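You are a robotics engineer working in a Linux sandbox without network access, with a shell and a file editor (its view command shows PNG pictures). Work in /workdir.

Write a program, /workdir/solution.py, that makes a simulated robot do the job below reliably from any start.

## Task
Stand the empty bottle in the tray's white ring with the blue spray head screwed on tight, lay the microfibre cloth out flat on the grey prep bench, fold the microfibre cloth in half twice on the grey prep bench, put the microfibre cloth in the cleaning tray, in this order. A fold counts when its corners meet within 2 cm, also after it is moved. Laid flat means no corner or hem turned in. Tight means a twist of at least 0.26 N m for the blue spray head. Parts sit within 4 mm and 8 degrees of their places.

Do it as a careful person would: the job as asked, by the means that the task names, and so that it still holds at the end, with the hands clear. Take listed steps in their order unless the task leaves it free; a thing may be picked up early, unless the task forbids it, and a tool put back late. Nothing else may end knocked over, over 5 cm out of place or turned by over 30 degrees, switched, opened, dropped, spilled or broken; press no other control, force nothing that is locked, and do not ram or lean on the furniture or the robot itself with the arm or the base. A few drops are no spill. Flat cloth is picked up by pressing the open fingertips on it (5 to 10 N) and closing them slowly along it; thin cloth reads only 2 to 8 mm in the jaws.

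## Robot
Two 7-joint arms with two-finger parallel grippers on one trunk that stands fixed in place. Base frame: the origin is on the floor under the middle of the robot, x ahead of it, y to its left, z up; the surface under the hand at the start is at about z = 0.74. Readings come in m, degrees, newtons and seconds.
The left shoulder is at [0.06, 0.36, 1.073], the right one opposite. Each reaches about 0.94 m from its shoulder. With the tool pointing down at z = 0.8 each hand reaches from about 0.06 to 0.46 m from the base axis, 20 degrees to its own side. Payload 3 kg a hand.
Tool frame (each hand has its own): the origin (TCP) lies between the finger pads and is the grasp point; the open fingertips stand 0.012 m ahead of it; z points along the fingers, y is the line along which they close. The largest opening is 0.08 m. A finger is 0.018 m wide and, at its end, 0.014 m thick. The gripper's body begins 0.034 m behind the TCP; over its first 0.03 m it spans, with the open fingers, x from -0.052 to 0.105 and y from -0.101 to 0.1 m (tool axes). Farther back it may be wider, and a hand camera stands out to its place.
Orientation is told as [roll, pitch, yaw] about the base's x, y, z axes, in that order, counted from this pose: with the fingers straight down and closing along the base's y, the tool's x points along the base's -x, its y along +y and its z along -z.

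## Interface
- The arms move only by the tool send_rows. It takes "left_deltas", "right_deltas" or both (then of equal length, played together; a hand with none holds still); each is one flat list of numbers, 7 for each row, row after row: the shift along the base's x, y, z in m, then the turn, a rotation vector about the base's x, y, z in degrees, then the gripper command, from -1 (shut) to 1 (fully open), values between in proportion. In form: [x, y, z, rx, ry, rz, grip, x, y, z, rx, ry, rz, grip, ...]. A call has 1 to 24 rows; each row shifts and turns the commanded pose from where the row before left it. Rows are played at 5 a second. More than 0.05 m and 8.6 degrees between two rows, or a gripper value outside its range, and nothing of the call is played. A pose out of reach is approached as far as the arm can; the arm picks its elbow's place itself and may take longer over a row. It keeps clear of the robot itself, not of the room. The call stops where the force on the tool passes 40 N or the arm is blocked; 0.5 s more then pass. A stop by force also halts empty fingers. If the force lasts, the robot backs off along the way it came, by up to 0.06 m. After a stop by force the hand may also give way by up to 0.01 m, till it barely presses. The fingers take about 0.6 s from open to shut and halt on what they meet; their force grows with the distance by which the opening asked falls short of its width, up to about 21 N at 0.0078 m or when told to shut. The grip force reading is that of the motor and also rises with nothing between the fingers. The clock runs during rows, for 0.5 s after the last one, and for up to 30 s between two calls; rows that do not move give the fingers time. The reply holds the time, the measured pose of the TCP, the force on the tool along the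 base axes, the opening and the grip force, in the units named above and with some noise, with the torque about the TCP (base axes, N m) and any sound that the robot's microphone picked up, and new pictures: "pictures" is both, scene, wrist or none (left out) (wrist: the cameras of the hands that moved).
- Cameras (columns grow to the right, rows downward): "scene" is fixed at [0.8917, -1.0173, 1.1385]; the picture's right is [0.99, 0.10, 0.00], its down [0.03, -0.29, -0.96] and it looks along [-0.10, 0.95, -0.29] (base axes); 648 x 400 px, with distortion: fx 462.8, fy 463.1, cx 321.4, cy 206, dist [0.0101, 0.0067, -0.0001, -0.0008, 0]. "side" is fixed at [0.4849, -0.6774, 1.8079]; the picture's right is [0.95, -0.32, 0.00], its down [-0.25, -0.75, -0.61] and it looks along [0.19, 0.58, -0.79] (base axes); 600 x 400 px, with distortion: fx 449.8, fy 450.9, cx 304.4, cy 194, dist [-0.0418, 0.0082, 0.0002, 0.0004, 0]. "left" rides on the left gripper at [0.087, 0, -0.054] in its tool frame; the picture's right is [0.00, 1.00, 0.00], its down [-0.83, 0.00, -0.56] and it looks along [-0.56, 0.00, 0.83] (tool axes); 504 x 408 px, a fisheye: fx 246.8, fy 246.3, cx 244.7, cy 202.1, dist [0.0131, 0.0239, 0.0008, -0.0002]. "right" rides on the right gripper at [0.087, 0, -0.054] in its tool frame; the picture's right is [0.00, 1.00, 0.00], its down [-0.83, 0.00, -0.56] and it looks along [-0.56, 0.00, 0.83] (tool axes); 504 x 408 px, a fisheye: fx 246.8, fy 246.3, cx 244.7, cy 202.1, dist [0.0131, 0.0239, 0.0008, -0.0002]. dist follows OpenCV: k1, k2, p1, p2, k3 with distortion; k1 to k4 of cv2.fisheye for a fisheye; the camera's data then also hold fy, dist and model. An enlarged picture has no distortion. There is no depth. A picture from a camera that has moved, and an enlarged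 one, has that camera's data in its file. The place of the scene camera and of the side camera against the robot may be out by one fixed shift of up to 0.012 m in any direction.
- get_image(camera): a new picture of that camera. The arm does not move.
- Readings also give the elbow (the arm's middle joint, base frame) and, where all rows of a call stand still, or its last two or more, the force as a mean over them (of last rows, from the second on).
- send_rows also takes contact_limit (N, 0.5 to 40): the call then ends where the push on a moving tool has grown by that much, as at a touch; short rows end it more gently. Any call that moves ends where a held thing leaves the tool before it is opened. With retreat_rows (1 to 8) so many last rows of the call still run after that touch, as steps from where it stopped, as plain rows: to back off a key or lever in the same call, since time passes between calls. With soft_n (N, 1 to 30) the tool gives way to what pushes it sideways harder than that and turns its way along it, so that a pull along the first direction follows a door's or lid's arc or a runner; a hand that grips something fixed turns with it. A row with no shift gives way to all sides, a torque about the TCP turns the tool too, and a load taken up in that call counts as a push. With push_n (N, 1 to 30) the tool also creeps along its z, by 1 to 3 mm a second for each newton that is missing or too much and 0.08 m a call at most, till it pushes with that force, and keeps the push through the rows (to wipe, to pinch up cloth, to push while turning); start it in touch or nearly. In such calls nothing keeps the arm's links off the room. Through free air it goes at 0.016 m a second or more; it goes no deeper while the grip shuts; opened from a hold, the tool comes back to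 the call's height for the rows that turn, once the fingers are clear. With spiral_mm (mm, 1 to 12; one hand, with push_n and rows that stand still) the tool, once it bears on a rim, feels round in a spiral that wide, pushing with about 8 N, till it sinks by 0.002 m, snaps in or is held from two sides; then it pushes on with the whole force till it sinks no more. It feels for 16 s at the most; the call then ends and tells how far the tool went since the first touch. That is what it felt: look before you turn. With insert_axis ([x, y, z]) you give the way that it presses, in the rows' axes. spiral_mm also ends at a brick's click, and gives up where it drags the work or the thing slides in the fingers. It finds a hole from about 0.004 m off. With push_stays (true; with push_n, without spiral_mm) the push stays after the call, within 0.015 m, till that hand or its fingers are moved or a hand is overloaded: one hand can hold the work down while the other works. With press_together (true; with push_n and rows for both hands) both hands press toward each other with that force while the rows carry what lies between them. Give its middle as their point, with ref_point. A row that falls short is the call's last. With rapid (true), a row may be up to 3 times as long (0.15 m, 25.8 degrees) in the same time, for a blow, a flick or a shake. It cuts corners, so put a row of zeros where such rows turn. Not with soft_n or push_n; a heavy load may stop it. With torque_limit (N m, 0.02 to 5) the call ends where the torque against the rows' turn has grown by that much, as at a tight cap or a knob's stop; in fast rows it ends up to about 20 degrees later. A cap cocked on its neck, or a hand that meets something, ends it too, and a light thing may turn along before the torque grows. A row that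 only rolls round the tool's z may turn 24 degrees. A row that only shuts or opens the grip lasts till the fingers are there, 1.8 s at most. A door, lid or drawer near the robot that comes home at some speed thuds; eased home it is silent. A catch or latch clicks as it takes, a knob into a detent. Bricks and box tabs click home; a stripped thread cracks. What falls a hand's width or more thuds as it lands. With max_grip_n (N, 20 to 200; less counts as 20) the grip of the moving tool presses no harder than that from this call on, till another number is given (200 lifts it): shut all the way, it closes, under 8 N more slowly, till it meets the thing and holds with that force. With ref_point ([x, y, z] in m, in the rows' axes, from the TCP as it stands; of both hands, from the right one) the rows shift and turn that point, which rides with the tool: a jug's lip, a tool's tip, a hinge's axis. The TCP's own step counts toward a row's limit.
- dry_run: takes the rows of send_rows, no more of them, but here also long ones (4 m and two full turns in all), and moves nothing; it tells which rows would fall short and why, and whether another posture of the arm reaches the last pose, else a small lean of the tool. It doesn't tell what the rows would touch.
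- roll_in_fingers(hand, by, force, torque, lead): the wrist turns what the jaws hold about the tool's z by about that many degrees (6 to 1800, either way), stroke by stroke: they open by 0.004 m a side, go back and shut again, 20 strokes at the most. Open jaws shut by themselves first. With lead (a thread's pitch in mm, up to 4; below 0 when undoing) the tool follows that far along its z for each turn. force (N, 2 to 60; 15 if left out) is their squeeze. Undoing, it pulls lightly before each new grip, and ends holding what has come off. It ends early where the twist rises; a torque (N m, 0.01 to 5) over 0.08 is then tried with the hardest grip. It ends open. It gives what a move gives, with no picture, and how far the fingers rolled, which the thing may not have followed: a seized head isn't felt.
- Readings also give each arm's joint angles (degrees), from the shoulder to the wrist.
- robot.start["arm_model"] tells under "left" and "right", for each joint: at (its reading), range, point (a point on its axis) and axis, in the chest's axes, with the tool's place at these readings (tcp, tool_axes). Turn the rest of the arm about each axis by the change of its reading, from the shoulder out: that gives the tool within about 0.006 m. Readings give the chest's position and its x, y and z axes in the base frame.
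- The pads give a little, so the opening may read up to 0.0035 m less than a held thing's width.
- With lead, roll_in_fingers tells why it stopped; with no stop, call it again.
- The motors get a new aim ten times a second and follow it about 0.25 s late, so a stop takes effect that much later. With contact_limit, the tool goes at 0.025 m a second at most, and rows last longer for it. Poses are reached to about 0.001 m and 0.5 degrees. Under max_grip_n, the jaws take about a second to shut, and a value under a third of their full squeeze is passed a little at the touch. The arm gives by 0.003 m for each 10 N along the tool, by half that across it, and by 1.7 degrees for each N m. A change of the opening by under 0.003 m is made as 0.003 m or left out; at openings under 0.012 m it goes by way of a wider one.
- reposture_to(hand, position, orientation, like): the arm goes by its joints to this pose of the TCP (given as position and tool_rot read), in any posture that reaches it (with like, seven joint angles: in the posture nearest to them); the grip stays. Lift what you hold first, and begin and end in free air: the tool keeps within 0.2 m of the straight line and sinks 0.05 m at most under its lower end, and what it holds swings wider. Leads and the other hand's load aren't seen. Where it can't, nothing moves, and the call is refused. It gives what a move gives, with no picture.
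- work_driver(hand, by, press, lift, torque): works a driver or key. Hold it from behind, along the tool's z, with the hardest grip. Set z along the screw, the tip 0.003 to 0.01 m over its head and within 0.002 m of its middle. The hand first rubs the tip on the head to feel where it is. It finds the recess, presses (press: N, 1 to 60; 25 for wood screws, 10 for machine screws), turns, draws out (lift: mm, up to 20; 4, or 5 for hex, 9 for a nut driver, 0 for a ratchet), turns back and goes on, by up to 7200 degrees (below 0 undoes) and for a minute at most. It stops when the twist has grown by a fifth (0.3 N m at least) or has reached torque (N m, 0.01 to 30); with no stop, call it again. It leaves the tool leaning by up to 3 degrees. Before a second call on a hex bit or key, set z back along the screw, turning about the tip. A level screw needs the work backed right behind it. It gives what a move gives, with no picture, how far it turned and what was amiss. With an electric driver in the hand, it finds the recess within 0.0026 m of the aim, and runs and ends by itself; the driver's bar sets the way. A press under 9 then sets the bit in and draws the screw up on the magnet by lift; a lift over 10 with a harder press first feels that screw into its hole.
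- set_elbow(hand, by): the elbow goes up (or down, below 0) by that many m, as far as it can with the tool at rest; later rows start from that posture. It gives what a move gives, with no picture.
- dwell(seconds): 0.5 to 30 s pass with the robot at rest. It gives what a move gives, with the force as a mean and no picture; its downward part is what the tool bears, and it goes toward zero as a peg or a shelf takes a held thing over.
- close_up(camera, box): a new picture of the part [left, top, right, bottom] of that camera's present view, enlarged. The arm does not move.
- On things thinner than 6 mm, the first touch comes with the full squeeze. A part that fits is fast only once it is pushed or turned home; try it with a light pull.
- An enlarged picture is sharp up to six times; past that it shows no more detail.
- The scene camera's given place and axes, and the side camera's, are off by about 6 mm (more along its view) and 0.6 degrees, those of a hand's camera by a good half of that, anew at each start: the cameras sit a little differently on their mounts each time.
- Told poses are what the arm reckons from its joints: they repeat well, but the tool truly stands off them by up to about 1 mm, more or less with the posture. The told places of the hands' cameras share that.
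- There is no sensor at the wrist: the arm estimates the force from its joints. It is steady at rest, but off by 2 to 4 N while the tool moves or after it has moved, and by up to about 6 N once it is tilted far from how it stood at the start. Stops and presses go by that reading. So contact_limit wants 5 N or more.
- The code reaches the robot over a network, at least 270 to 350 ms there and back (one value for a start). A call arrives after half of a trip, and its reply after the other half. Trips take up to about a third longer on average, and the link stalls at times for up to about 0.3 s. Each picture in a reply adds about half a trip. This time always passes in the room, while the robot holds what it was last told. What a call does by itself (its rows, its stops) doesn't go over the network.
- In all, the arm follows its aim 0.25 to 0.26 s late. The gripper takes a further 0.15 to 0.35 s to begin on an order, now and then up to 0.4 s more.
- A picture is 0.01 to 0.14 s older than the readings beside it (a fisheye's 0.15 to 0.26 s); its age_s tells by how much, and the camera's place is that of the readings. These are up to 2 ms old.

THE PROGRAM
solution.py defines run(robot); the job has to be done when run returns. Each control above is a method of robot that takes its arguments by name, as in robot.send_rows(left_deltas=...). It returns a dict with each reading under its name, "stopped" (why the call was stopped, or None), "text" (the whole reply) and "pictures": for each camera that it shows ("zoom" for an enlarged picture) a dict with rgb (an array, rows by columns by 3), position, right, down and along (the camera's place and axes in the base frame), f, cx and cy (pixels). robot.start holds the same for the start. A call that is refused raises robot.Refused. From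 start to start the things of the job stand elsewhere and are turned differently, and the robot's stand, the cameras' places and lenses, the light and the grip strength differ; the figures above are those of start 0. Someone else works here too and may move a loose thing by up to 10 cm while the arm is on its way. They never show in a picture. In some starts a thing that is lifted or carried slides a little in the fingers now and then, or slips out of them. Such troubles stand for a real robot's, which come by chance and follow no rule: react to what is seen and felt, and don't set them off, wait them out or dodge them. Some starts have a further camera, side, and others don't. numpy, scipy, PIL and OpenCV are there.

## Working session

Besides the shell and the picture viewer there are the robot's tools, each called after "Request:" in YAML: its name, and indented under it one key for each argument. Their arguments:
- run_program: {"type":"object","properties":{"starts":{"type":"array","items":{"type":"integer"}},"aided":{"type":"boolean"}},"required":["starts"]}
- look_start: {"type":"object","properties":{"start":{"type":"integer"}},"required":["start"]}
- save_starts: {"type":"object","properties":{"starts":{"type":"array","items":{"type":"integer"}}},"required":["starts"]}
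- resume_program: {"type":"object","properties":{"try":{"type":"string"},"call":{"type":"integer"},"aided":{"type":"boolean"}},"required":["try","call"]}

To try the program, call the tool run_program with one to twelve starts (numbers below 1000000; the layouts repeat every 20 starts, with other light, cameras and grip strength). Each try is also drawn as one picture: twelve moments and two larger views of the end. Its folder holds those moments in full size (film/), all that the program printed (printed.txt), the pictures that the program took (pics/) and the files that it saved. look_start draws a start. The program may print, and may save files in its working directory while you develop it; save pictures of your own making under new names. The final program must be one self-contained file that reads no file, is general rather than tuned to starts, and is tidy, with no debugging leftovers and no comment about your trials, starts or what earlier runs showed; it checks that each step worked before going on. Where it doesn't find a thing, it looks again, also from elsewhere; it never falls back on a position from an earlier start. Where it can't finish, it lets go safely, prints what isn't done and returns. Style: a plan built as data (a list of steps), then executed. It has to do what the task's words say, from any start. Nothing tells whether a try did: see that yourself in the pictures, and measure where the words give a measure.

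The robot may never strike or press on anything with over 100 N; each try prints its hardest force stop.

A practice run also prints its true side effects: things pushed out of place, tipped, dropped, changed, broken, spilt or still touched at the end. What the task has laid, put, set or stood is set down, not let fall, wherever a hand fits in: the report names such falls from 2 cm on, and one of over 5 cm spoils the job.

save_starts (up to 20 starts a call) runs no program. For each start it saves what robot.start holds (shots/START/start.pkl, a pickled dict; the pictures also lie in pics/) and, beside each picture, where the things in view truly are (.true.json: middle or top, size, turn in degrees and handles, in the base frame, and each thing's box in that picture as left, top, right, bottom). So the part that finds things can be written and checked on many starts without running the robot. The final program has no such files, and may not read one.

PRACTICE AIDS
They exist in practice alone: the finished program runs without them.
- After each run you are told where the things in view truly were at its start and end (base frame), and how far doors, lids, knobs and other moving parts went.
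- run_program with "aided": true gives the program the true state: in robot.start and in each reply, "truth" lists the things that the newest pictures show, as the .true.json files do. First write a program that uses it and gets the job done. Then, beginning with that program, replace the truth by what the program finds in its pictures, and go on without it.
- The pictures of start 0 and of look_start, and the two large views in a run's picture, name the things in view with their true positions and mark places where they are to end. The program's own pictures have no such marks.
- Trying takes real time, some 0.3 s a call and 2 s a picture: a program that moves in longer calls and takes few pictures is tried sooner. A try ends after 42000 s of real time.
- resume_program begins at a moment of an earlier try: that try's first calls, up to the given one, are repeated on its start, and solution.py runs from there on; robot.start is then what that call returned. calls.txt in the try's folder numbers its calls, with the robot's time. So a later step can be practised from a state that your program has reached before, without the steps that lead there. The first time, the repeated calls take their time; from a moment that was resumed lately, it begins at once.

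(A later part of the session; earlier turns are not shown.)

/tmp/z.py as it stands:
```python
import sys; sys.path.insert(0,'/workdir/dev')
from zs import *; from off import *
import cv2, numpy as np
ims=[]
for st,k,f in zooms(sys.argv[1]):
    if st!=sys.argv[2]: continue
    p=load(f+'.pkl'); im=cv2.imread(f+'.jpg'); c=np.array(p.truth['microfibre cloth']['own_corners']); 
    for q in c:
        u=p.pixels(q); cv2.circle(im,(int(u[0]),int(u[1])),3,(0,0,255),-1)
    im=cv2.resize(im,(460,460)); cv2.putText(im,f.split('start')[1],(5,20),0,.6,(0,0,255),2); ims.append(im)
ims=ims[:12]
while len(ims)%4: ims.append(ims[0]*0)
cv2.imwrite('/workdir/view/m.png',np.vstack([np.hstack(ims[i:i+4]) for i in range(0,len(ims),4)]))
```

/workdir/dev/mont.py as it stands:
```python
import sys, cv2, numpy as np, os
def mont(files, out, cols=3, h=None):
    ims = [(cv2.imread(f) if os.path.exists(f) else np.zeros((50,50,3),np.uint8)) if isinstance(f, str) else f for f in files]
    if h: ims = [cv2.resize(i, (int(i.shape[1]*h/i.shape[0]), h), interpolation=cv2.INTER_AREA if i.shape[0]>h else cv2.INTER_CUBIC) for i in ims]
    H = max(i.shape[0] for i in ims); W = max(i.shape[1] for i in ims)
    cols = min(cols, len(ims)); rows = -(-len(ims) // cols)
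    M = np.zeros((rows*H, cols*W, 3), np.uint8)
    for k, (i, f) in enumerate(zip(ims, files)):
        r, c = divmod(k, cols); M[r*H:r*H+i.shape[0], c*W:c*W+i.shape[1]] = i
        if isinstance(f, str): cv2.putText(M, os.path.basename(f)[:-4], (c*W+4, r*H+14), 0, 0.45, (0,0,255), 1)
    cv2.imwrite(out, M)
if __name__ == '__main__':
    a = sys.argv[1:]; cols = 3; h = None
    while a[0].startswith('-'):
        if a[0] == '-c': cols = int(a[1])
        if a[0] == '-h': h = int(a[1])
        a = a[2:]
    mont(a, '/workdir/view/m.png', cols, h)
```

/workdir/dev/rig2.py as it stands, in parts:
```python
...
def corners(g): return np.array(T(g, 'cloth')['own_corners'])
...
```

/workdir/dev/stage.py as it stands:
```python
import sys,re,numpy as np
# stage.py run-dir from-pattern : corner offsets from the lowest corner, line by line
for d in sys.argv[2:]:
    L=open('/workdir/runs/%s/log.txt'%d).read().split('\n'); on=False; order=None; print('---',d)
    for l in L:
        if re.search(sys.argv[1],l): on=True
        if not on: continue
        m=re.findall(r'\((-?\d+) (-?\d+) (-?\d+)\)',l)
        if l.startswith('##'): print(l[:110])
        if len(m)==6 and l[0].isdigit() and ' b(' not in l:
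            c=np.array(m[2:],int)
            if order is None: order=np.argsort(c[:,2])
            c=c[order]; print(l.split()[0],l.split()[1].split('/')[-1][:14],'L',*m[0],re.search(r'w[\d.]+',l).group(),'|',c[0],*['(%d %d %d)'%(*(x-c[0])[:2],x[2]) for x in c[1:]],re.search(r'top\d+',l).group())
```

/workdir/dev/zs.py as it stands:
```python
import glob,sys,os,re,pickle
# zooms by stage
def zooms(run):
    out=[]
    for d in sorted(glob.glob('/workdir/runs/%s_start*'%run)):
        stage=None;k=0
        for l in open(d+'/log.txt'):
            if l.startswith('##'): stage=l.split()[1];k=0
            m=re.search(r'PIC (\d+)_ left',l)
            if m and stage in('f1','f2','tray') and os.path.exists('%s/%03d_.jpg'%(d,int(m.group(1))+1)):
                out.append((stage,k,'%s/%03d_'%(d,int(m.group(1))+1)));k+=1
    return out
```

View /workdir/view/m.png

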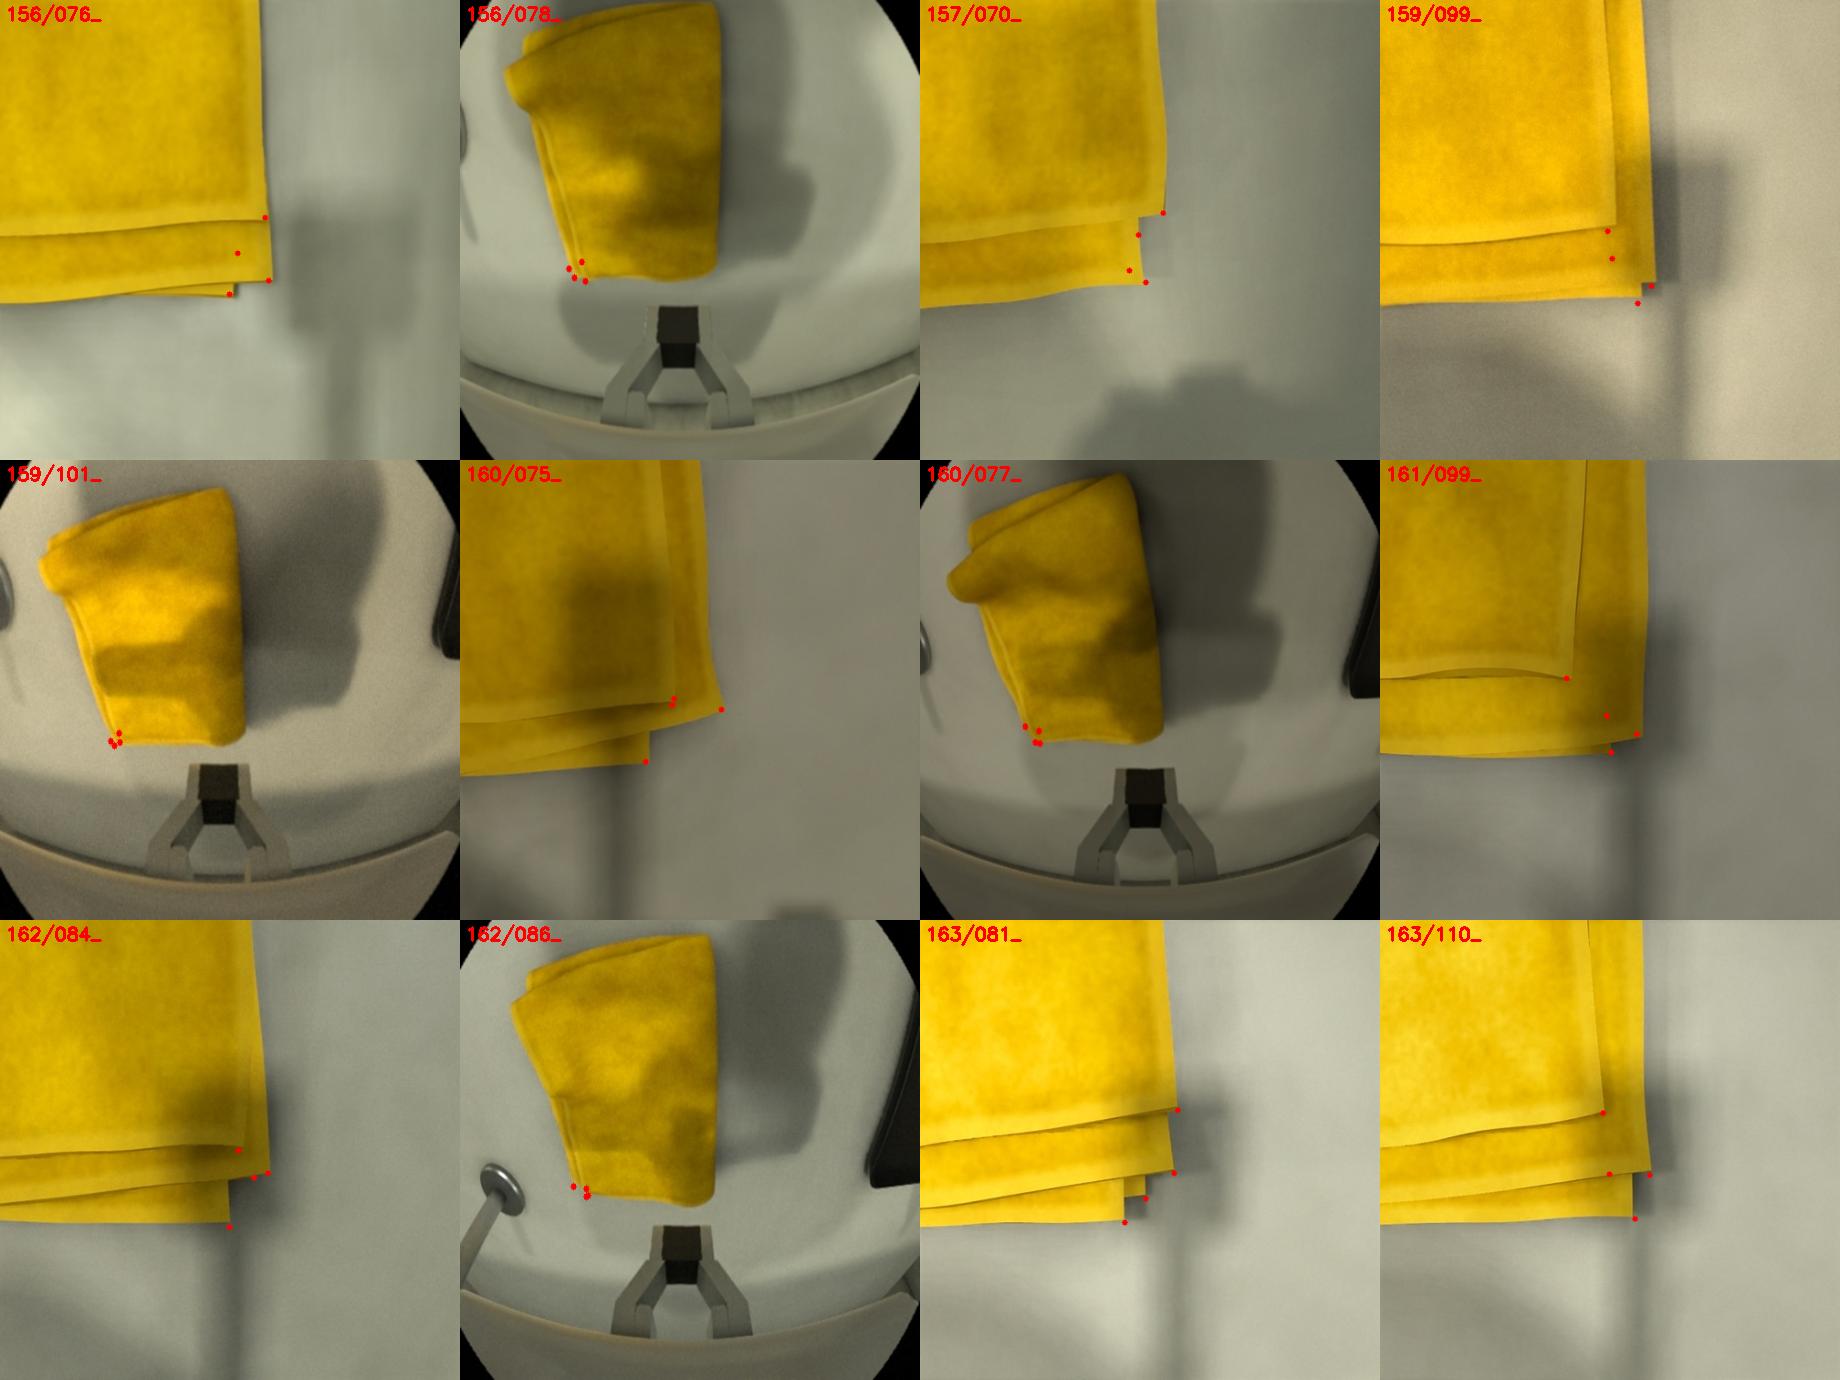

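```bash
cd /workdir; python dev/stage.py '^## slid' 033_start156 033_start161 033_start164 033_start166 | awk '/^---/{n=0} {n++} n<=10' | cut -c1-130; python /tmp/z.py 033 tray
```

```text
--- 033_start156
## slid t445 z2 (-2 -8 11) (6 -5 12) (6 8 16) xy 17 3d 18 top33 d175 b138 a-2
449 go L 385 185 866 w79.9 | [459  67   2] (-2 -8 11) (6 -5 12) (6 8 16) top33
452 close_on_cloth L 387 182 761 w60.1 | [459  67   2] (-3 -8 11) (6 -5 12) (6 8 16) top33
457 close_on_cloth L 388 182 759 w13.9 | [460  86   2] (-4 -8 11) (6 -6 12) (6 7 15) top31
462 draw_into_tray L 404 578 770 w12.5 | [480 479   6] (-4 -1 15) (4 1 17) (6 14 20) top38
465 release_cloth L 404 578 878 w40.6 | [480 478   6] (-4 -2 15) (4 1 17) (7 13 19) top36
468 go L 415 415 1060 w79.9 | [480 478   6] (-4 -2 15) (4 1 17) (7 13 19) top36
## tray t467 z6 (-4 -2 15) (4 1 17) (7 13 19) xy 18 3d 19 top36 d187 b143 a0
468 go L 415 415 1060 w79.9 | [480 478   6] (-4 -2 15) (4 1 17) (7 13 19) top36
--- 033_start161
## slid t533 z3 (0 -9 7) (7 -5 4) (-6 8 16) xy 18 3d 21 top39 d176 b135 a-3
537 go L 486 174 864 w80.0 | [559  58   3] (7 -5 4) (0 -9 7) (-6 8 16) top39
540 close_on_cloth L 491 171 760 w60.1 | [559  58   3] (7 -5 4) (0 -9 7) (-6 8 16) top39
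545 close_on_cloth L 491 170 759 w15.2 | [562  79   3] (7 -4 4) (0 -8 7) (-5 8 16) top36
549 draw_into_tray L 503 531 769 w12.9 | [589 443  10] (7 6 10) (0 -1 13) (-3 19 21) top46
552 release_cloth L 503 531 878 w40.2 | [588 430   9] (7 6 9) (0 -1 13) (-1 21 19) top42
555 go L 513 367 1059 w80.0 | [588 430   9] (7 6 9) (0 -1 13) (-1 21 19) top42
## tray t554 z9 (0 -1 13) (8 5 9) (1 21 19) xy 22 3d 23 top42 d185 b145 a6
555 go L 513 367 1059 w80.0 | [588 430   9] (7 6 9) (0 -1 13) (-1 21 19) top42
--- 033_start164
## slid t471 z2 (-14 -10 8) (5 -4 7) (-7 10 19) xy 21 3d 23 top32 d174 b137 a-3
475 go L 434 177 865 w80.1 | [513  59   2] (5 -4 7) (-15 -9 8) (-6 10 19) top32
478 close_on_cloth L 438 175 760 w60.1 | [513  59   2] (5 -4 7) (-15 -9 8) (-6 10 19) top32
482 close_on_cloth L 439 175 760 w11.7 | [516  77   2] (5 -4 6) (-15 -9 8) (-5 9 18) top33
486 draw_into_tray L 454 530 771 w7.5 | [526 421   6] (8 3 10) (-10 -2 14) (3 21 20) top39
490 release_cloth L 453 529 878 w40.3 | [527 422   6] (9 2 10) (-10 -3 13) (5 21 20) top38
494 go L 463 366 1059 w80.1 | [527 422   6] (9 2 10) (-10 -3 13) (5 21 20) top38
## tray t493 z6 (-10 -3 13) (9 2 10) (4 21 20) xy 28 3d 29 top38 d189 b146 a-3
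494 go L 463 366 1059 w80.1 | [527 422   6] (9 2 10) (-10 -3 13) (5 21 20) top38
--- 033_start166
## slid t548 z2 (-8 -10 2) (5 -5 14) (5 8 18) xy 22 3d 27 top37 d176 b138 a-3
552 go L 385 171 866 w80.0 | [461  52   2] (-9 -9 2) (5 -5 14) (5 8 18) top37
555 close_on_cloth L 389 169 761 w60.0 | [461  52   2] (-9 -9 2) (5 -5 14) (5 8 18) top37
560 close_on_cloth L 390 168 760 w11.9 | [464  74   2] (-9 -9 2) (6 -4 15) (6 10 18) top38
565 draw_into_tray L 404 530 769 w10.4 | [474 427   6] (-9 -4 8) (9 6 16) (10 18 21) top44
568 release_cloth L 404 530 878 w40.5 | [471 412   6] (-9 -4 8) (9 5 15) (11 17 20) top43
571 go L 415 367 1059 w80.0 | [471 412   6] (-9 -4 8) (9 5 15) (11 17 20) top43
## tray t570 z6 (-9 -5 8) (9 6 15) (10 18 20) xy 28 3d 31 top43 d189 b145 a-5
571 go L 415 367 1059 w80.0 | [471 412   6] (-9 -4 8) (9 5 15) (11 17 20) top43Traceback (most recent call last):
  File "/tmp/z.py", line 13, in <module>
    cv2.imwrite('/workdir/view/m.png',np.vstack([np.hstack(ims[i:i+4]) for i in range(0,len(ims),4)]))
                                      ~~~~~~~~~^^^^^^^^^^^^^^^^^^^^^^^^^^^^^^^^^^^^^^^^^^^^^^^^^^^^^^
    return _nx.concatenate(arrs, 0, dtype=dtype, casting=casting)
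           ~~~~~~~~~~~~~~~^^^^^^^^^^^^^^^^^^^^^^^^^^^^^^^^^^^^^^^
ValueError: need at least one array to concatenate
```

View /workdir/view/m.png

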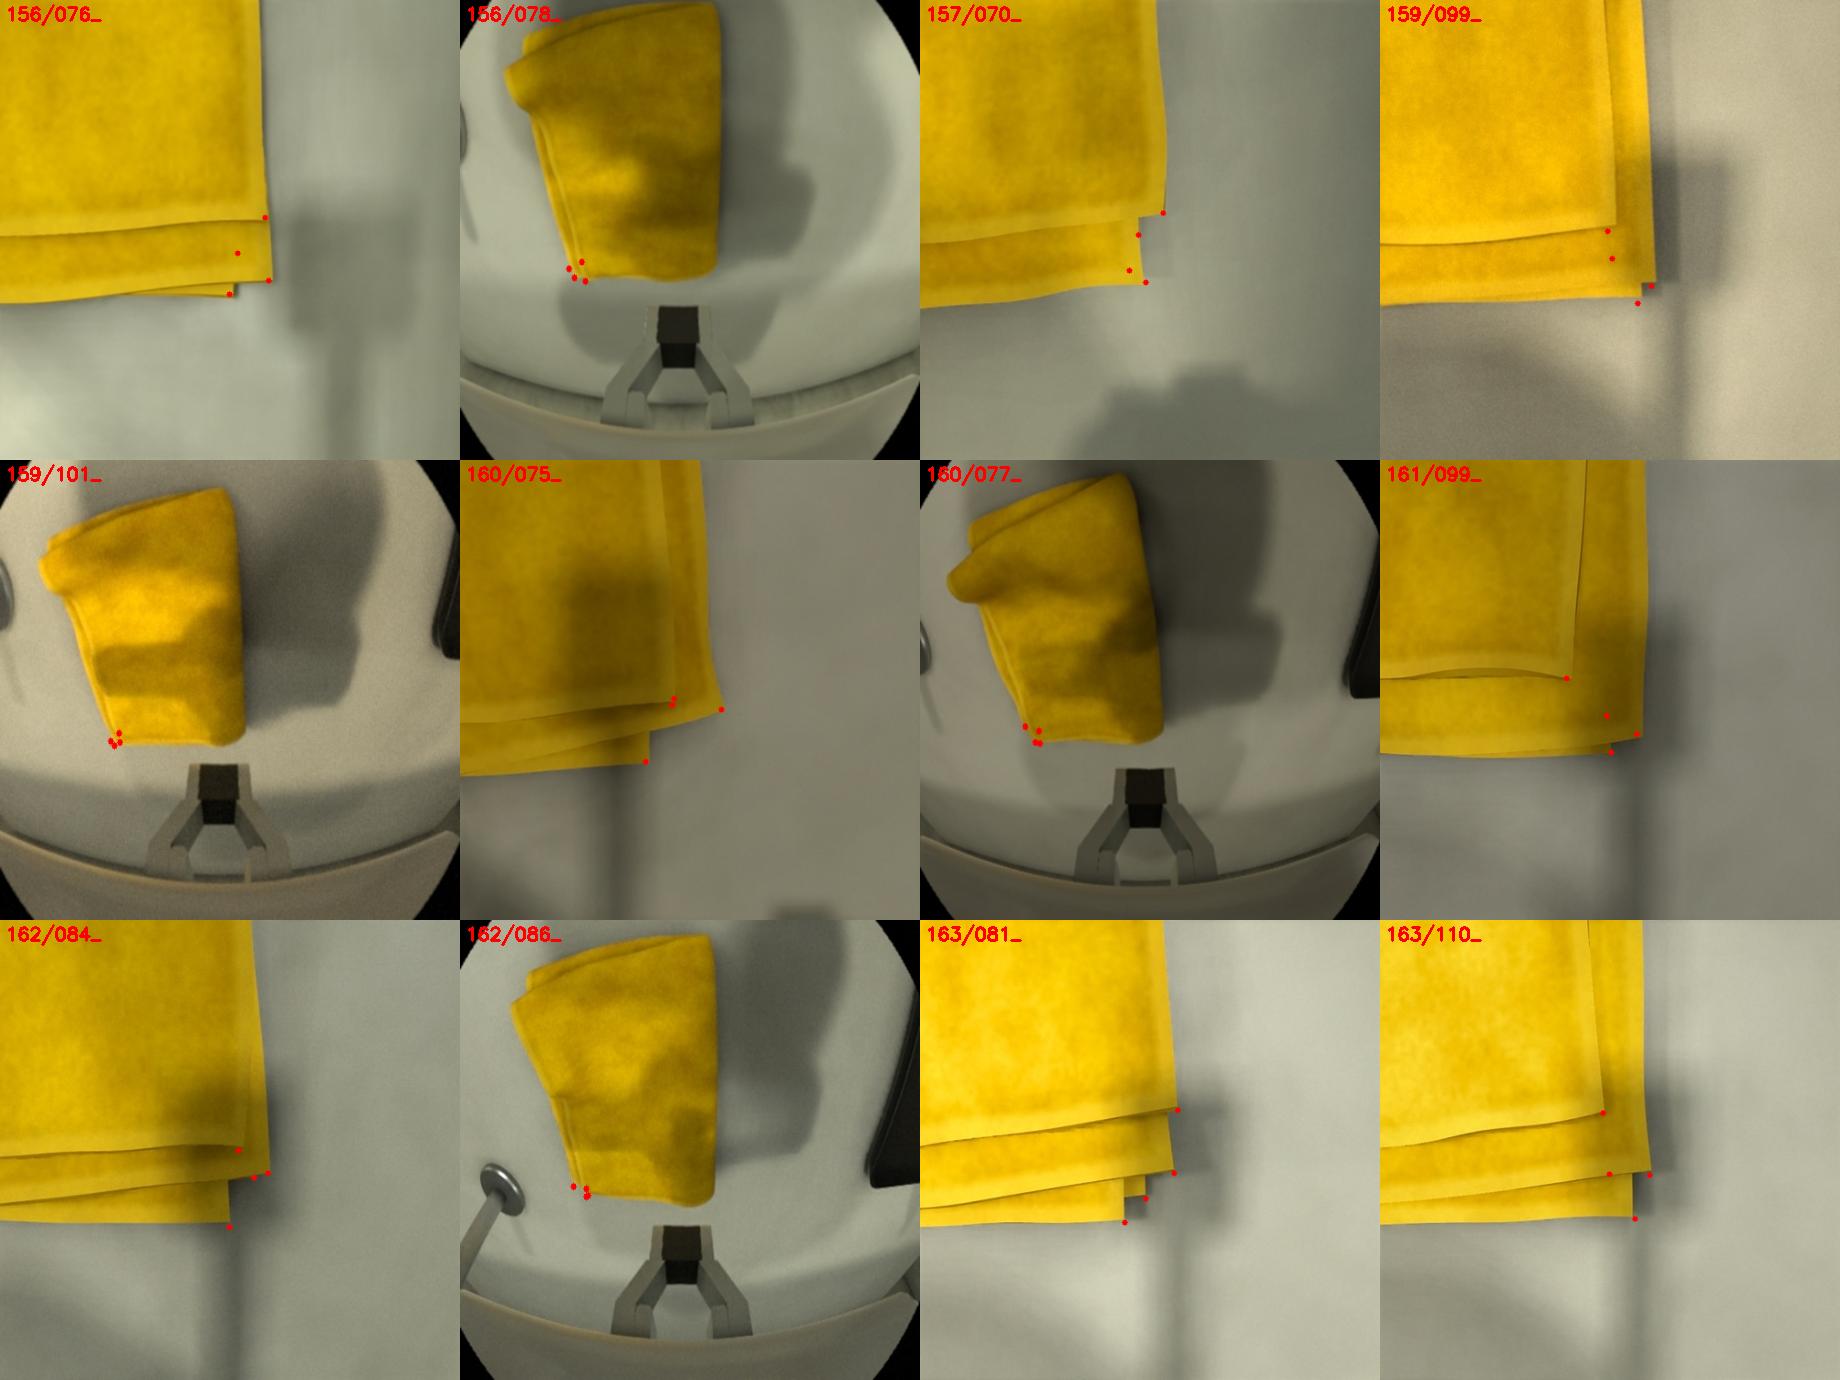

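```bash
cd /workdir; cat > dev/st2.py <<'E'
import sys,re,glob,numpy as np
def lines(d):
    """yields (tag, func, time, L, R, widths, corners[BR,TR,TL,BL])"""
    order=None; last=None; tag=None
    for l in open(d+'/log.txt'):
        m=re.findall(r'\((-?\d+) (-?\d+) (-?\d+)\)',l)
        if l.startswith('##'):
            tag=l.split()[1]
            if tag=='flat':
                c=last; far=np.argsort(c[:,0])[2:]; near=np.argsort(c[:,0])[:2]; far=far[np.argsort(c[far,1])]; near=near[np.argsort(c[near,1])]
                order=[far[0],near[0],near[1],far[1]]
        elif len(m)==6 and l[0].isdigit() and ' b(' not in l:
            a=np.array(m,int); last=a[2:]
            if order is not None: yield tag,l.split()[1].split('/')[-1],int(l.split()[0]),a[0],a[1],re.findall(r'w([\d.]+)',l)[:2],last[order]
f=lambda v:'(%s)'%' '.join('%d'%x for x in v)
if __name__=='__main__':
  for d in sorted(glob.glob('/workdir/runs/%s_start*'%sys.argv[1])):
    out=[];b0=None
    for tag,fn,t,L,R,w,c in lines(d):
        if tag=='f1' and fn in('close_on_cloth','lift_left_end','fold_again','release_cloth'):
            if b0 is None: b0=c[0]
            out.append('%s%s w%s'%(fn[0],f(c[2]-c[3]),w[0])+(' B-L%s'%f(c[3][:2]-L[:2]) if fn[0] in 'fr' else '')+(' BR%s'%f((c[0]-b0)[:2]) if fn[0]=='r' else ''))
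        elif out and tag!='f1': print(d[-3:],*out); out=[]; b0=None
E
python dev/st2.py 033 | cut -c1-420
```

```text
156 c(0 -11 7) w45.9 c(4 -8 6) w7.3 l(3 -18 8) w4.0 f(1 -12 1) w4.0 B-L(71 5) r(1 -13 -4) w39.9 B-L(71 17) BR(3 -7)
157 c(-1 -9 13) w46.1 c(-1 -6 14) w7.0 l(-3 -42 3) w3.8 f(-2 -15 0) w3.8 B-L(66 8) r(-1 -16 -8) w39.7 B-L(65 22) BR(2 -7)
159 c(-1 -12 4) w45.8 c(-7 -4 10) w2.7 l(-2 -108 115) w2.7 l(-9 -7 22) w2.7 r(-5 -3 4) w39.7 B-L(69 20) BR(0 4) c(-5 -3 4) w45.6 c(-5 -3 11) w2.7 l(1 -114 112) w2.5 l(-6 -6 19) w2.5 r(-5 -3 4) w39.5 B-L(70 19) BR(0 4) c(-5 -3 5) w45.4 c(-10 -9 26) w4.9 l(-2 -111 109) w2.5 l(-8 -5 19) w2.5 r(-5 -1 4) w40.5 B-L(71 22) BR(0 2)
159 c(9 -7 10) w46.0 c(12 -5 6) w3.8 l(8 -36 -9) w3.2 f(15 -7 0) w3.2 B-L(57 -8) r(10 -12 -5) w40.3 B-L(64 -12) BR(2 -8)
160 c(12 -14 12) w45.7 c(14 -12 11) w7.5 l(11 -15 -7) w3.6 f(13 -4 -10) w3.6 B-L(63 4) r(12 -3 -11) w39.6 B-L(64 4) BR(2 -3)
161 c(10 -11 10) w46.0 c(11 -8 17) w3.1 l(6 -128 103) w2.7 l(9 -10 20) w2.7 r(11 -6 12) w39.8 B-L(61 15) BR(2 7) c(11 -6 12) w46.0 c(12 -7 18) w8.6 l(11 -25 5) w3.9 f(15 -16 -8) w3.9 B-L(54 1) r(16 -12 -11) w40.2 B-L(55 -1) BR(3 1)
162 c(12 -11 1) w46.0 c(13 -9 1) w6.7 l(9 -19 -2) w3.2 f(10 -4 -10) w3.2 B-L(59 -9) r(7 -5 -5) w40.3 B-L(62 -6) BR(1 -2)
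163 c(3 -7 8) w46.0 c(2 -5 9) w2.5 l(3 -145 99) w2.4 l(1 -6 13) w2.4 r(2 -5 7) w40.4 B-L(71 21) BR(1 5) c(2 -5 7) w46.0 c(3 -5 10) w2.6 l(5 -143 101) w2.5 l(-1 -5 15) w2.5 r(3 -3 7) w39.5 B-L(70 20) BR(1 6) c(3 -3 7) w45.5 c(4 -4 3) w7.3 l(-7 -34 -2) w3.7 f(-2 -11 1) w3.8 B-L(73 4) r(0 -13 -6) w39.8 B-L(73 5) BR(1 -2)
163 c(7 -5 12) w46.0 c(10 -2 12) w6.2 l(-5 -41 -8) w3.6 f(11 -16 -7) w3.5 B-L(57 1) r(11 -13 -6) w39.5 B-L(60 11) BR(2 15)
164 c(5 -12 8) w46.0 c(8 -9 15) w4.9 l(-8 -73 -11) w4.2 f(11 -29 -20) w3.6 B-L(52 4) r(13 -14 -15) w39.5 B-L(61 -2) BR(8 15)
165 c(10 -13 13) w46.1 c(19 -8 11) w6.1 l(44 -31 12) w3.6 f(28 -14 -20) w3.6 B-L(46 10) r(10 -5 -5) w39.6 B-L(68 8) BR(0 15)
166 c(6 -16 6) w45.6 c(9 -10 6) w6.9 l(3 -6 7) w4.0 f(4 -9 2) w4.0 B-L(69 11) r(2 -13 -2) w40.0 B-L(69 21) BR(1 5)
167 c(-1 -10 6) w46.0 c(3 -6 15) w2.7 l(5 -121 119) w2.3 l(-9 -8 26) w2.3 r(-5 -3 4) w39.8 B-L(68 31) BR(1 13) c(-5 -3 4) w45.6 c(-1 -4 19) w9.0 l(4 -10 11) w9.0 f(6 -20 -3) w8.6 B-L(62 28) r(-5 -12 -1) w40.6 B-L(77 7) BR(3 22)
```

```bash
cd /workdir; cat > /tmp/f1.py <<'E'
import sys; sys.path.insert(0,'/workdir/dev')
from st2 import *
for d in sorted(glob.glob('/workdir/runs/033_start*')):
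    seq=[]
    for tag,fn,t,L,R,w,c in lines(d):
        if tag=='flat' and fn in('close_on_cloth','fold_once','release_cloth'): seq.append((fn,L,R,w,c))
        elif tag!='flat' and len(seq)>=5:
            b=seq[0][4]; s=''
            for name,k,j,h in (('R',1,0,2),('L',2,3,1)):
                s+=' %s pre%s pin%s w%s end%s rel%s dB%s T-B%s'%(name,f(seq[-5][4][k][:2]-seq[-5][h][:2]),f(seq[-4][4][k]-seq[-4][h]*[1,1,0]),seq[-2][3][2-h if h==1 else 1] if 0 else seq[-2][3][h-1],f(seq[-2][4][k]-seq[-2][h]*[1,1,0]),f(seq[-1][4][k]-seq[-2][h]*[1,1,0]),f((seq[-1][4][j]-b[j])[:2]),f((seq[-1][4][k]-seq[-1][4][j])[:2]))
            print(d[-3:],len(seq),s); seq=[]
E
python /tmp/f1.py; python /tmp/z.py 033 f1
```

```text
156 7  R pre(-10 -26) pin(-10 -26 2) w3.6 end(-11 -27 12) rel(27 -30 20) dB(-3 -11) T-B(-3 -11) L pre(-15 32) pin(-5 28 5) w2.0 end(6 32 15) rel(9 33 14) dB(-1 -10) T-B(0 -11)
157 5  R pre(-10 -31) pin(-2 -23 9) w9.6 end(-1 -23 18) rel(34 -23 12) dB(2 -1) T-B(-2 -11) L pre(-12 26) pin(0 19 13) w3.8 end(-1 19 22) rel(29 25 15) dB(-14 1) T-B(-1 -9)
159 5  R pre(-27 -31) pin(-18 -29 2) w3.2 end(-16 -27 11) rel(55 -28 4) dB(-5 3) T-B(-12 -8) L pre(-26 30) pin(-15 30 3) w3.6 end(-14 30 13) rel(58 29 7) dB(-17 7) T-B(-1 -12)
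159 6  R pre(-14 -30) pin(-13 -23 2) w4.2 end(-8 -24 11) rel(29 -27 22) dB(-6 -3) T-B(2 -13) L pre(-13 27) pin(-13 19 2) w4.0 end(-14 20 14) rel(30 27 18) dB(-16 0) T-B(9 -7)
160 5  R pre(-6 -32) pin(-5 -23 14) w4.1 end(-3 -23 24) rel(30 -28 4) dB(0 2) T-B(-5 -13) L pre(-9 31) pin(-14 23 4) w3.6 end(-13 26 15) rel(25 31 20) dB(-17 7) T-B(12 -14)
161 5  R pre(-9 -29) pin(-10 -22 20) w3.1 end(1 -25 30) rel(23 -28 12) dB(-2 -2) T-B(1 -12) L pre(-8 28) pin(-11 22 10) w3.5 end(-13 20 16) rel(26 25 19) dB(-8 4) T-B(10 -11)
162 5  R pre(-26 -31) pin(-19 -29 2) w3.2 end(-15 -30 8) rel(52 -28 5) dB(5 3) T-B(-5 -12) L pre(-25 30) pin(-15 29 2) w3.2 end(-10 28 10) rel(54 27 15) dB(-17 6) T-B(12 -11)
163 5  R pre(-26 -31) pin(-14 -31 2) w3.4 end(-7 -30 10) rel(53 -23 9) dB(-9 1) T-B(-4 -8) L pre(-26 28) pin(-18 27 2) w3.4 end(-18 26 9) rel(53 31 16) dB(-14 1) T-B(3 -7)
163 5  R pre(-8 -31) pin(-8 -26 2) w3.4 end(-8 -27 12) rel(28 -28 16) dB(11 -7) T-B(3 -12) L pre(-7 28) pin(-14 20 2) w3.4 end(-14 18 14) rel(26 27 20) dB(-18 5) T-B(7 -5)
164 5  R pre(-8 -31) pin(1 -30 2) w2.9 end(-6 -30 8) rel(4 -31 12) dB(-20 -3) T-B(-17 -11) L pre(-8 30) pin(-13 21 3) w3.9 end(-14 21 15) rel(29 26 19) dB(-9 1) T-B(5 -12)
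165 5  R pre(-6 -31) pin(-6 -24 14) w3.6 end(2 -23 27) rel(29 -29 8) dB(-1 -2) T-B(-4 -11) L pre(-7 31) pin(-15 23 6) w3.2 end(-13 25 17) rel(27 31 18) dB(-17 4) T-B(10 -13)
166 5  R pre(-24 -33) pin(-19 -32 2) w3.4 end(-20 -29 14) rel(51 -30 2) dB(-3 0) T-B(-9 -9) L pre(-24 31) pin(-10 27 10) w3.5 end(-10 27 27) rel(53 30 9) dB(-19 4) T-B(6 -16)
167 5  R pre(-24 -32) pin(-17 -28 2) w3.5 end(-16 -26 9) rel(53 -27 3) dB(-3 2) T-B(-10 -13) L pre(-25 30) pin(-12 30 7) w3.1 end(-8 30 9) rel(52 33 8) dB(-21 5) T-B(-1 -10)
```

View /workdir/view/m.png

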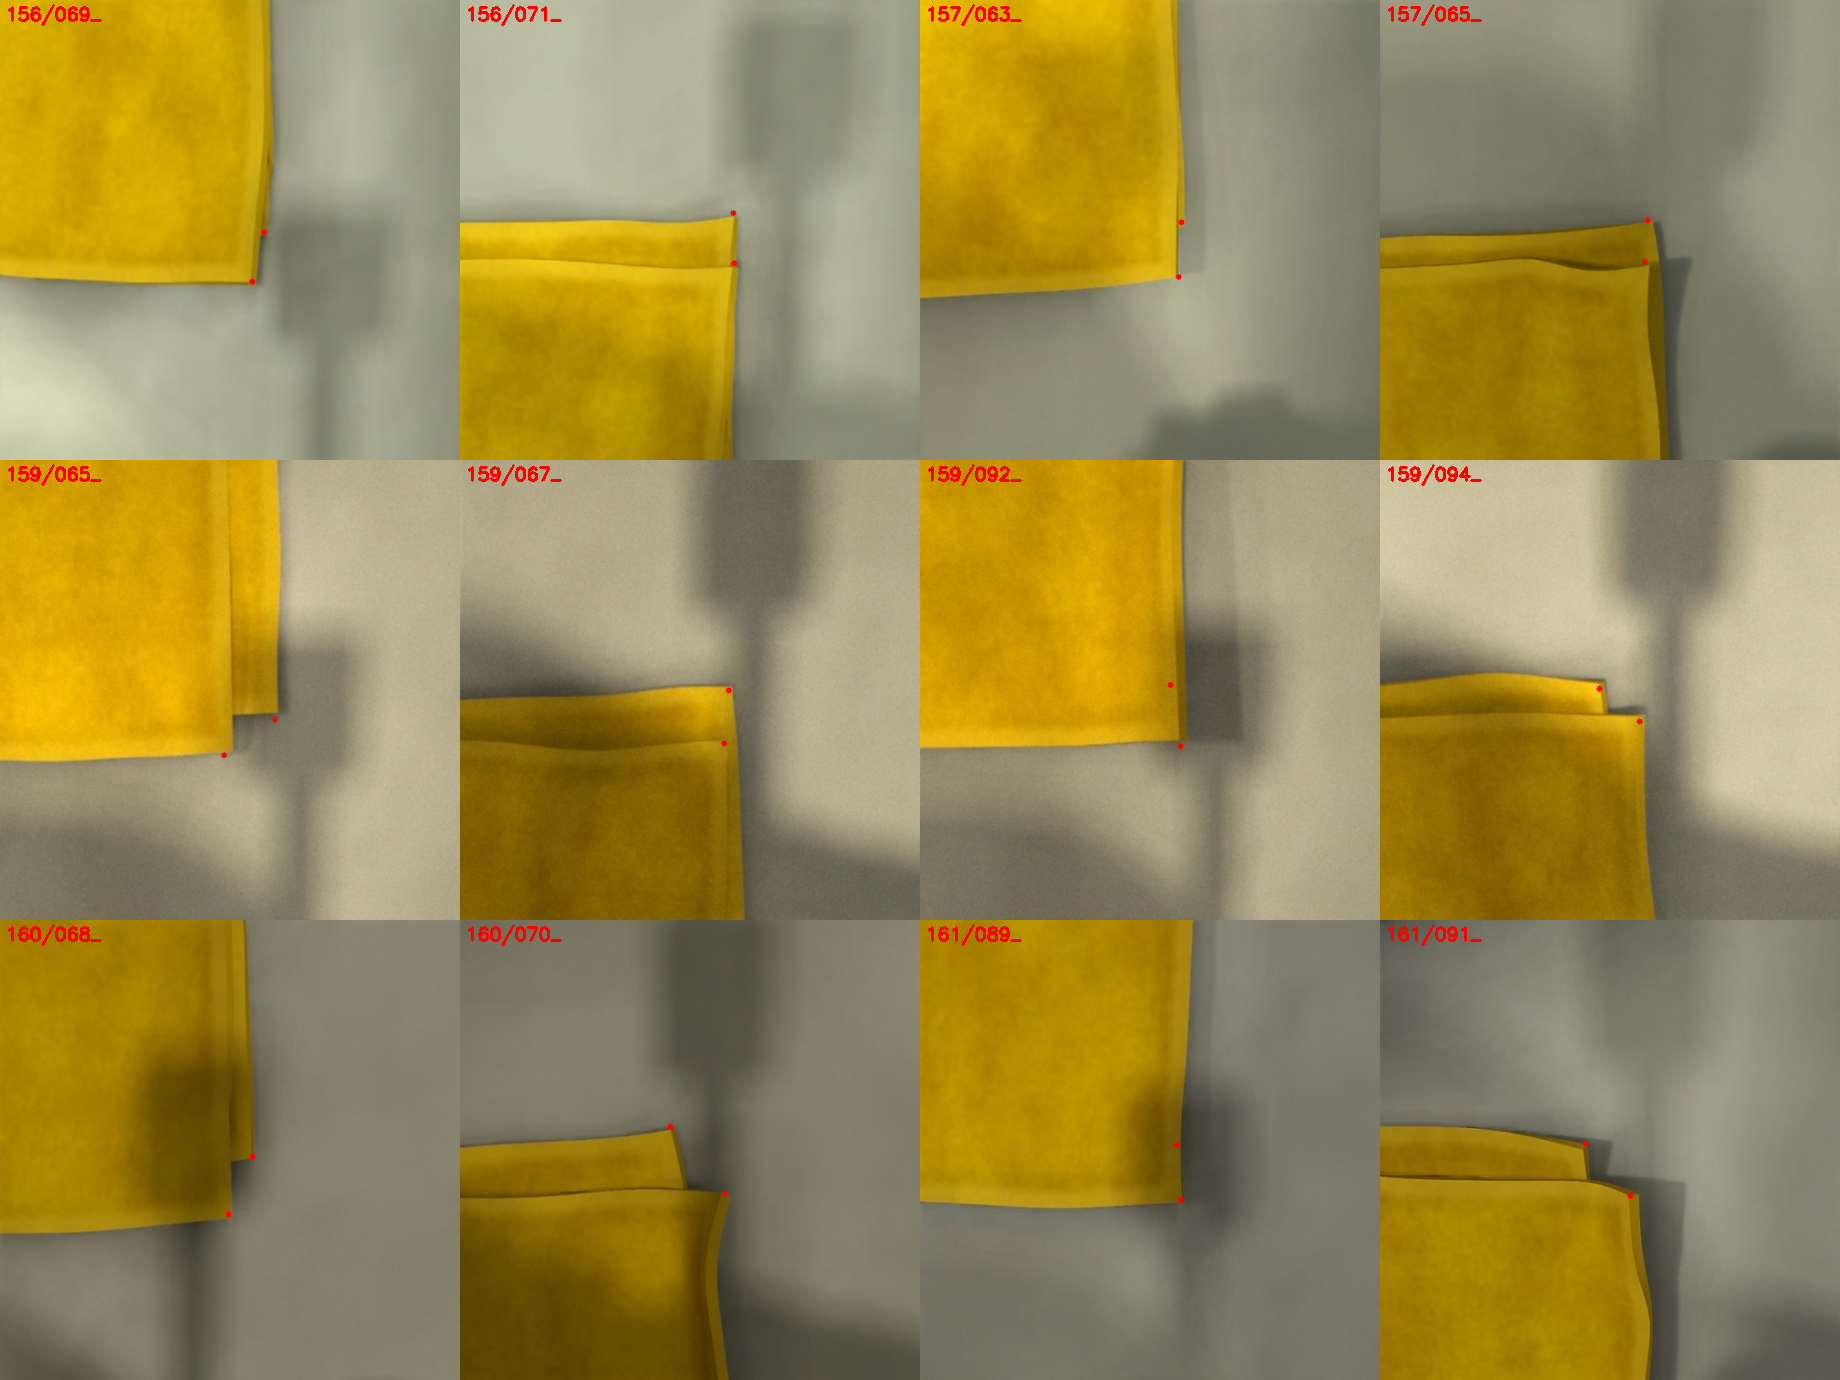

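```bash
cd /workdir; cat > /tmp/f1.py <<'E'
import sys; sys.path.insert(0,'/workdir/dev')
from st2 import *
for d in sorted(glob.glob('/workdir/runs/%s_start*'%sys.argv[1])):
    seq=[]
    for tag,fn,t,L,R,w,c in lines(d):
        if tag=='flat' and fn in('close_on_cloth','fold_once','release_cloth'): seq.append((fn,L,R,w,c))
        elif tag!='flat' and len(seq)>=5:
            b=seq[-5][4]; s=''
            for name,k,j,h in (('R',1,0,2),('L',2,3,1)):
                s+=' | %s B:'%name+' '.join('%d'%(q[4][j]-b[j])[0] for q in seq[-4:])+' zB%d'%b[j][2]+' len%d'%np.linalg.norm(b[j]-b[k])+' over %d est %d'%((seq[-1][4][k]-seq[-2][h])[0],333-np.linalg.norm((seq[-3][4][j]-seq[-4][h])[:2]*[1,1])+1)+' end-Btop %d'%(seq[-2][h]-seq[-3][4][j])[0]+' T-B%s'%f((seq[-1][4][k]-seq[-1][4][j])[:2])
            print(d[-3:],'a%.0f'%np.degrees(np.arctan2(*(b[0]-b[1])[1::-1])),s); seq=[]
E
python /tmp/f1.py 033
```

```text
156 a-1  | R B:0 1 16 18 zB10 len313 over 27 est 28 end-Btop -13 T-B(-3 -11) | L B:0 -1 5 3 zB13 len333 over 9 est 15 end-Btop -5 T-B(0 -11)
157 a4  | R B:-13 -13 1 2 zB2 len333 over 34 est 24 end-Btop -21 T-B(-2 -11) | L B:-15 -15 -14 -14 zB2 len333 over 29 est 25 end-Btop -29 T-B(-1 -9)
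159 a0  | R B:-15 -15 -5 -5 zB3 len332 over 55 est 42 end-Btop -57 T-B(-12 -8) | L B:-15 -15 -17 -17 zB4 len334 over 58 est 40 end-Btop -61 T-B(-1 -12)
159 a3  | R B:-13 -13 -4 -3 zB11 len334 over 29 est 26 end-Btop -17 T-B(2 -13) | L B:-11 -11 -13 -12 zB10 len329 over 30 est 27 end-Btop -22 T-B(9 -7)
160 a1  | R B:-15 -15 0 0 zB6 len331 over 30 est 24 end-Btop -20 T-B(-5 -13) | L B:-19 -19 -21 -17 zB16 len330 over 25 est 29 end-Btop -11 T-B(12 -14)
161 a1  | R B:-9 -12 -3 -2 zB9 len332 over 23 est 22 end-Btop -12 T-B(1 -12) | L B:-11 -9 -8 -8 zB11 len331 over 26 est 19 end-Btop -15 T-B(10 -11)
162 a-1  | R B:-13 -13 4 5 zB12 len333 over 52 est 38 end-Btop -39 T-B(-5 -12) | L B:-16 -16 -20 -17 zB16 len328 over 54 est 46 end-Btop -43 T-B(12 -11)
163 a3  | R B:-14 -14 -9 -9 zB3 len333 over 53 est 40 end-Btop -52 T-B(-4 -8) | L B:-15 -15 -15 -14 zB10 len333 over 53 est 38 end-Btop -49 T-B(3 -7)
163 a1  | R B:-13 -13 9 11 zB20 len331 over 28 est 23 end-Btop -1 T-B(3 -12) | L B:-17 -17 -19 -18 zB13 len331 over 26 est 27 end-Btop -20 T-B(7 -5)
164 a2  | R B:-17 -17 -10 -20 zB2 len334 over 4 est 26 end-Btop -24 T-B(-17 -11) | L B:-15 -15 -12 -9 zB13 len330 over 29 est 25 end-Btop -18 T-B(5 -12)
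165 a1  | R B:-17 -17 -1 -1 zB7 len333 over 29 est 23 end-Btop -17 T-B(-4 -11) | L B:-17 -17 -19 -17 zB12 len331 over 27 est 26 end-Btop -17 T-B(10 -13)
166 a-0  | R B:-17 -17 -3 -3 zB5 len334 over 51 est 38 end-Btop -46 T-B(-9 -9) | L B:-16 -16 -19 -19 zB7 len334 over 53 est 39 end-Btop -50 T-B(6 -16)
167 a2  | R B:-15 -15 -3 -3 zB8 len331 over 53 est 42 end-Btop -51 T-B(-10 -13) | L B:-16 -16 -21 -21 zB5 len333 over 52 est 39 end-Btop -58 T-B(-1 -10)
```

```bash
cd /workdir; grep -h -B7 '^!!' runs/033_start162/log.txt | head -9 | cut -c1-210; grep -h -B7 '^!!' runs/033_start166/log.txt | head -17 | cut -c1-210;  grep -h -B3 -A3 '^!!' runs/033_start158/log.txt | head -7 | cut -c1-230; grep -H 'held thing left' runs/0{2[4-9],3}*/log.txt | grep -v '!!' | awk '{print $1,$2}' | sed 's/runs.//; s/.log.txt//' | tr '\n' ';'; ls runs/033_start158/*.jpg | tail -32 | head -8; python dev/mont.py -c 3 -h 400 $(ls runs/033_start158/*_search.jpg | tail -16 | head -3)
```

```text
   > cinch 0.82
142 screw_head_tight L(640 86 815) y95 w42.9 R(640 83 1002) y104 w80.0 T0.20/0.02 b(639 82 822) y-57 t0 h(641 77 856) y108 t0
145 release_bottle/go L(640 85 815) y95 w42.9 R(430 -360 1080) y29 w80.0 T0.17/-0.22 b(640 82 822) y-57 t0 h(641 77 856) y108 t0
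153 screw_head_tight/release_bottle L(640 235 1001) y-45 w80.0 R(430 -360 1080) y29 w80.0 T-0.19/0.09 b(639 82 822) y-57 t0 h(641 76 856) y108 t0
== stand the bottle in the ring
155 stand_in_ring/go L(640 83 1000) y-29 w80.0 R(430 -360 1080) y29 w80.0 T-0.05/-0.03 b(639 82 822) y-57 t0 h(641 76 856) y108 t0
155 PIC 034_sight_head left
!! Trouble('the spray head does not stand upright')
--
   > fit_ring [532.1 500. ]
170 PIC 040_see_bottle left
   > see_bottle [531.8 421.3 775.7]
174 stand_in_ring L(533 501 969) y0 w19.0 R(430 -360 1081) y30 w79.8 T-0.16/-0.21 b(533 501 862) y14 t0 h(527 501 896) y0 t0
177 stand_in_ring/lower_to_touch L(533 501 933) y0 w19.0 R(430 -360 1081) y30 w79.8 T0.02/-0.08 b(533 501 826) y14 t0 h(527 501 860) y0 t0 stopped in row 10 (left hand): the force on the tool changed by as much
180 stand_in_ring L(532 500 1000) y0 w80.0 R(430 -360 1081) y30 w79.8 T-0.30/-0.07 b(533 501 826) y14 t0 h(527 501 860) y0 t0
180 PIC 042_sight_head left
!! Trouble('the spray head does not stand upright')
--
   > fit_ring [532.2 500.2]
209 PIC 054_see_bottle left
   > see_bottle [532.8 419.9 778.1]
214 stand_in_ring L(532 500 971) y0 w19.0 R(480 -100 1150) y0 w79.8 T0.00/-0.13 b(533 499 864) y13 t0 h(527 499 898) y0 t0
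217 stand_in_ring/lower_to_touch L(533 500 933) y0 w19.0 R(480 -100 1150) y0 w79.8 T-0.06/-0.11 b(534 500 826) y13 t0 h(528 500 860) y0 t0 stopped in row 10 (left hand): the force on the tool changed by as much
220 stand_in_ring L(532 500 1000) y0 w80.0 R(480 -100 1150) y0 w79.8 T-0.11/-0.08 b(533 500 826) y13 t0 h(527 500 860) y0 t0
220 PIC 056_sight_head left
!! Trouble('the spray head does not stand upright')
69 PIC 030_head_in_hand right
   > head_in_hand [ 0.4 -0.4 -1.4] [ 0.  -0.7  0.2]
74 set_head_on_neck L(560 34 816) y86 w43.9 R(558 13 1082) y97 w0.0 T-0.13/-0.11 b(560 34 822) y-100 t0 h(487 -30 811) y37 t120 heard: thud stopped in row 12 (right hand): the held thing left the tool; the commanded pose is now th
!! Trouble('stopped in row 12 (right hand): the held thing left the tool; the commanded pose is now the measured one')
76 let_go L(560 34 816) y87 w43.9 R(558 13 1082) y97 w50.2 T0.03/-0.08 b(561 34 822) y-100 t0 h(500 60 829) y84 t179
78 let_go L(560 34 816) y87 w43.9 R(558 13 1132) y97 w50.2 T0.03/-0.15 b(561 34 822) y-100 t0 h(500 60 829) y84 t179
79 let_go L(560 34 816) y87 w43.9 R(558 13 1132) y97 w50.2 T0.01/-0.14 b(561 34 822) y-100 t0 h(500 60 829) y84 t179
024_start9:111 set_head_on_neck;025_start2:74 set_head_on_neck;026_start8:68 set_head_on_neck;030_start122:303 open_out/lay_down;030_start128:775 pinch_cloth/close_on_cloth;031_start133:76 set_head_on_neck;031_start141:422 find_diagonal/trail_from_right_hand;032_start148:51 L(430;032_start148:61 L(532;033_start157:693 open_out/lay_doubled;033_start158:74 set_head_on_neck;033_start161:70 set_head_on_neck;033_start161:311 open_out/take_short_hem;033_start162:249 take_tip/pinch_cloth;033_start166:394 pinch_cloth/close_on_cloth;033_start167:74 set_head_on_neck;runs/033_start158/060_sight_head.jpg
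runs/033_start158/061_sight_head.jpg
runs/033_start158/062_search.jpg
runs/033_start158/063_search.jpg
runs/033_start158/064_search.jpg
runs/033_start158/065_search.jpg
runs/033_start158/066_search.jpg
runs/033_start158/067_search.jpg
```

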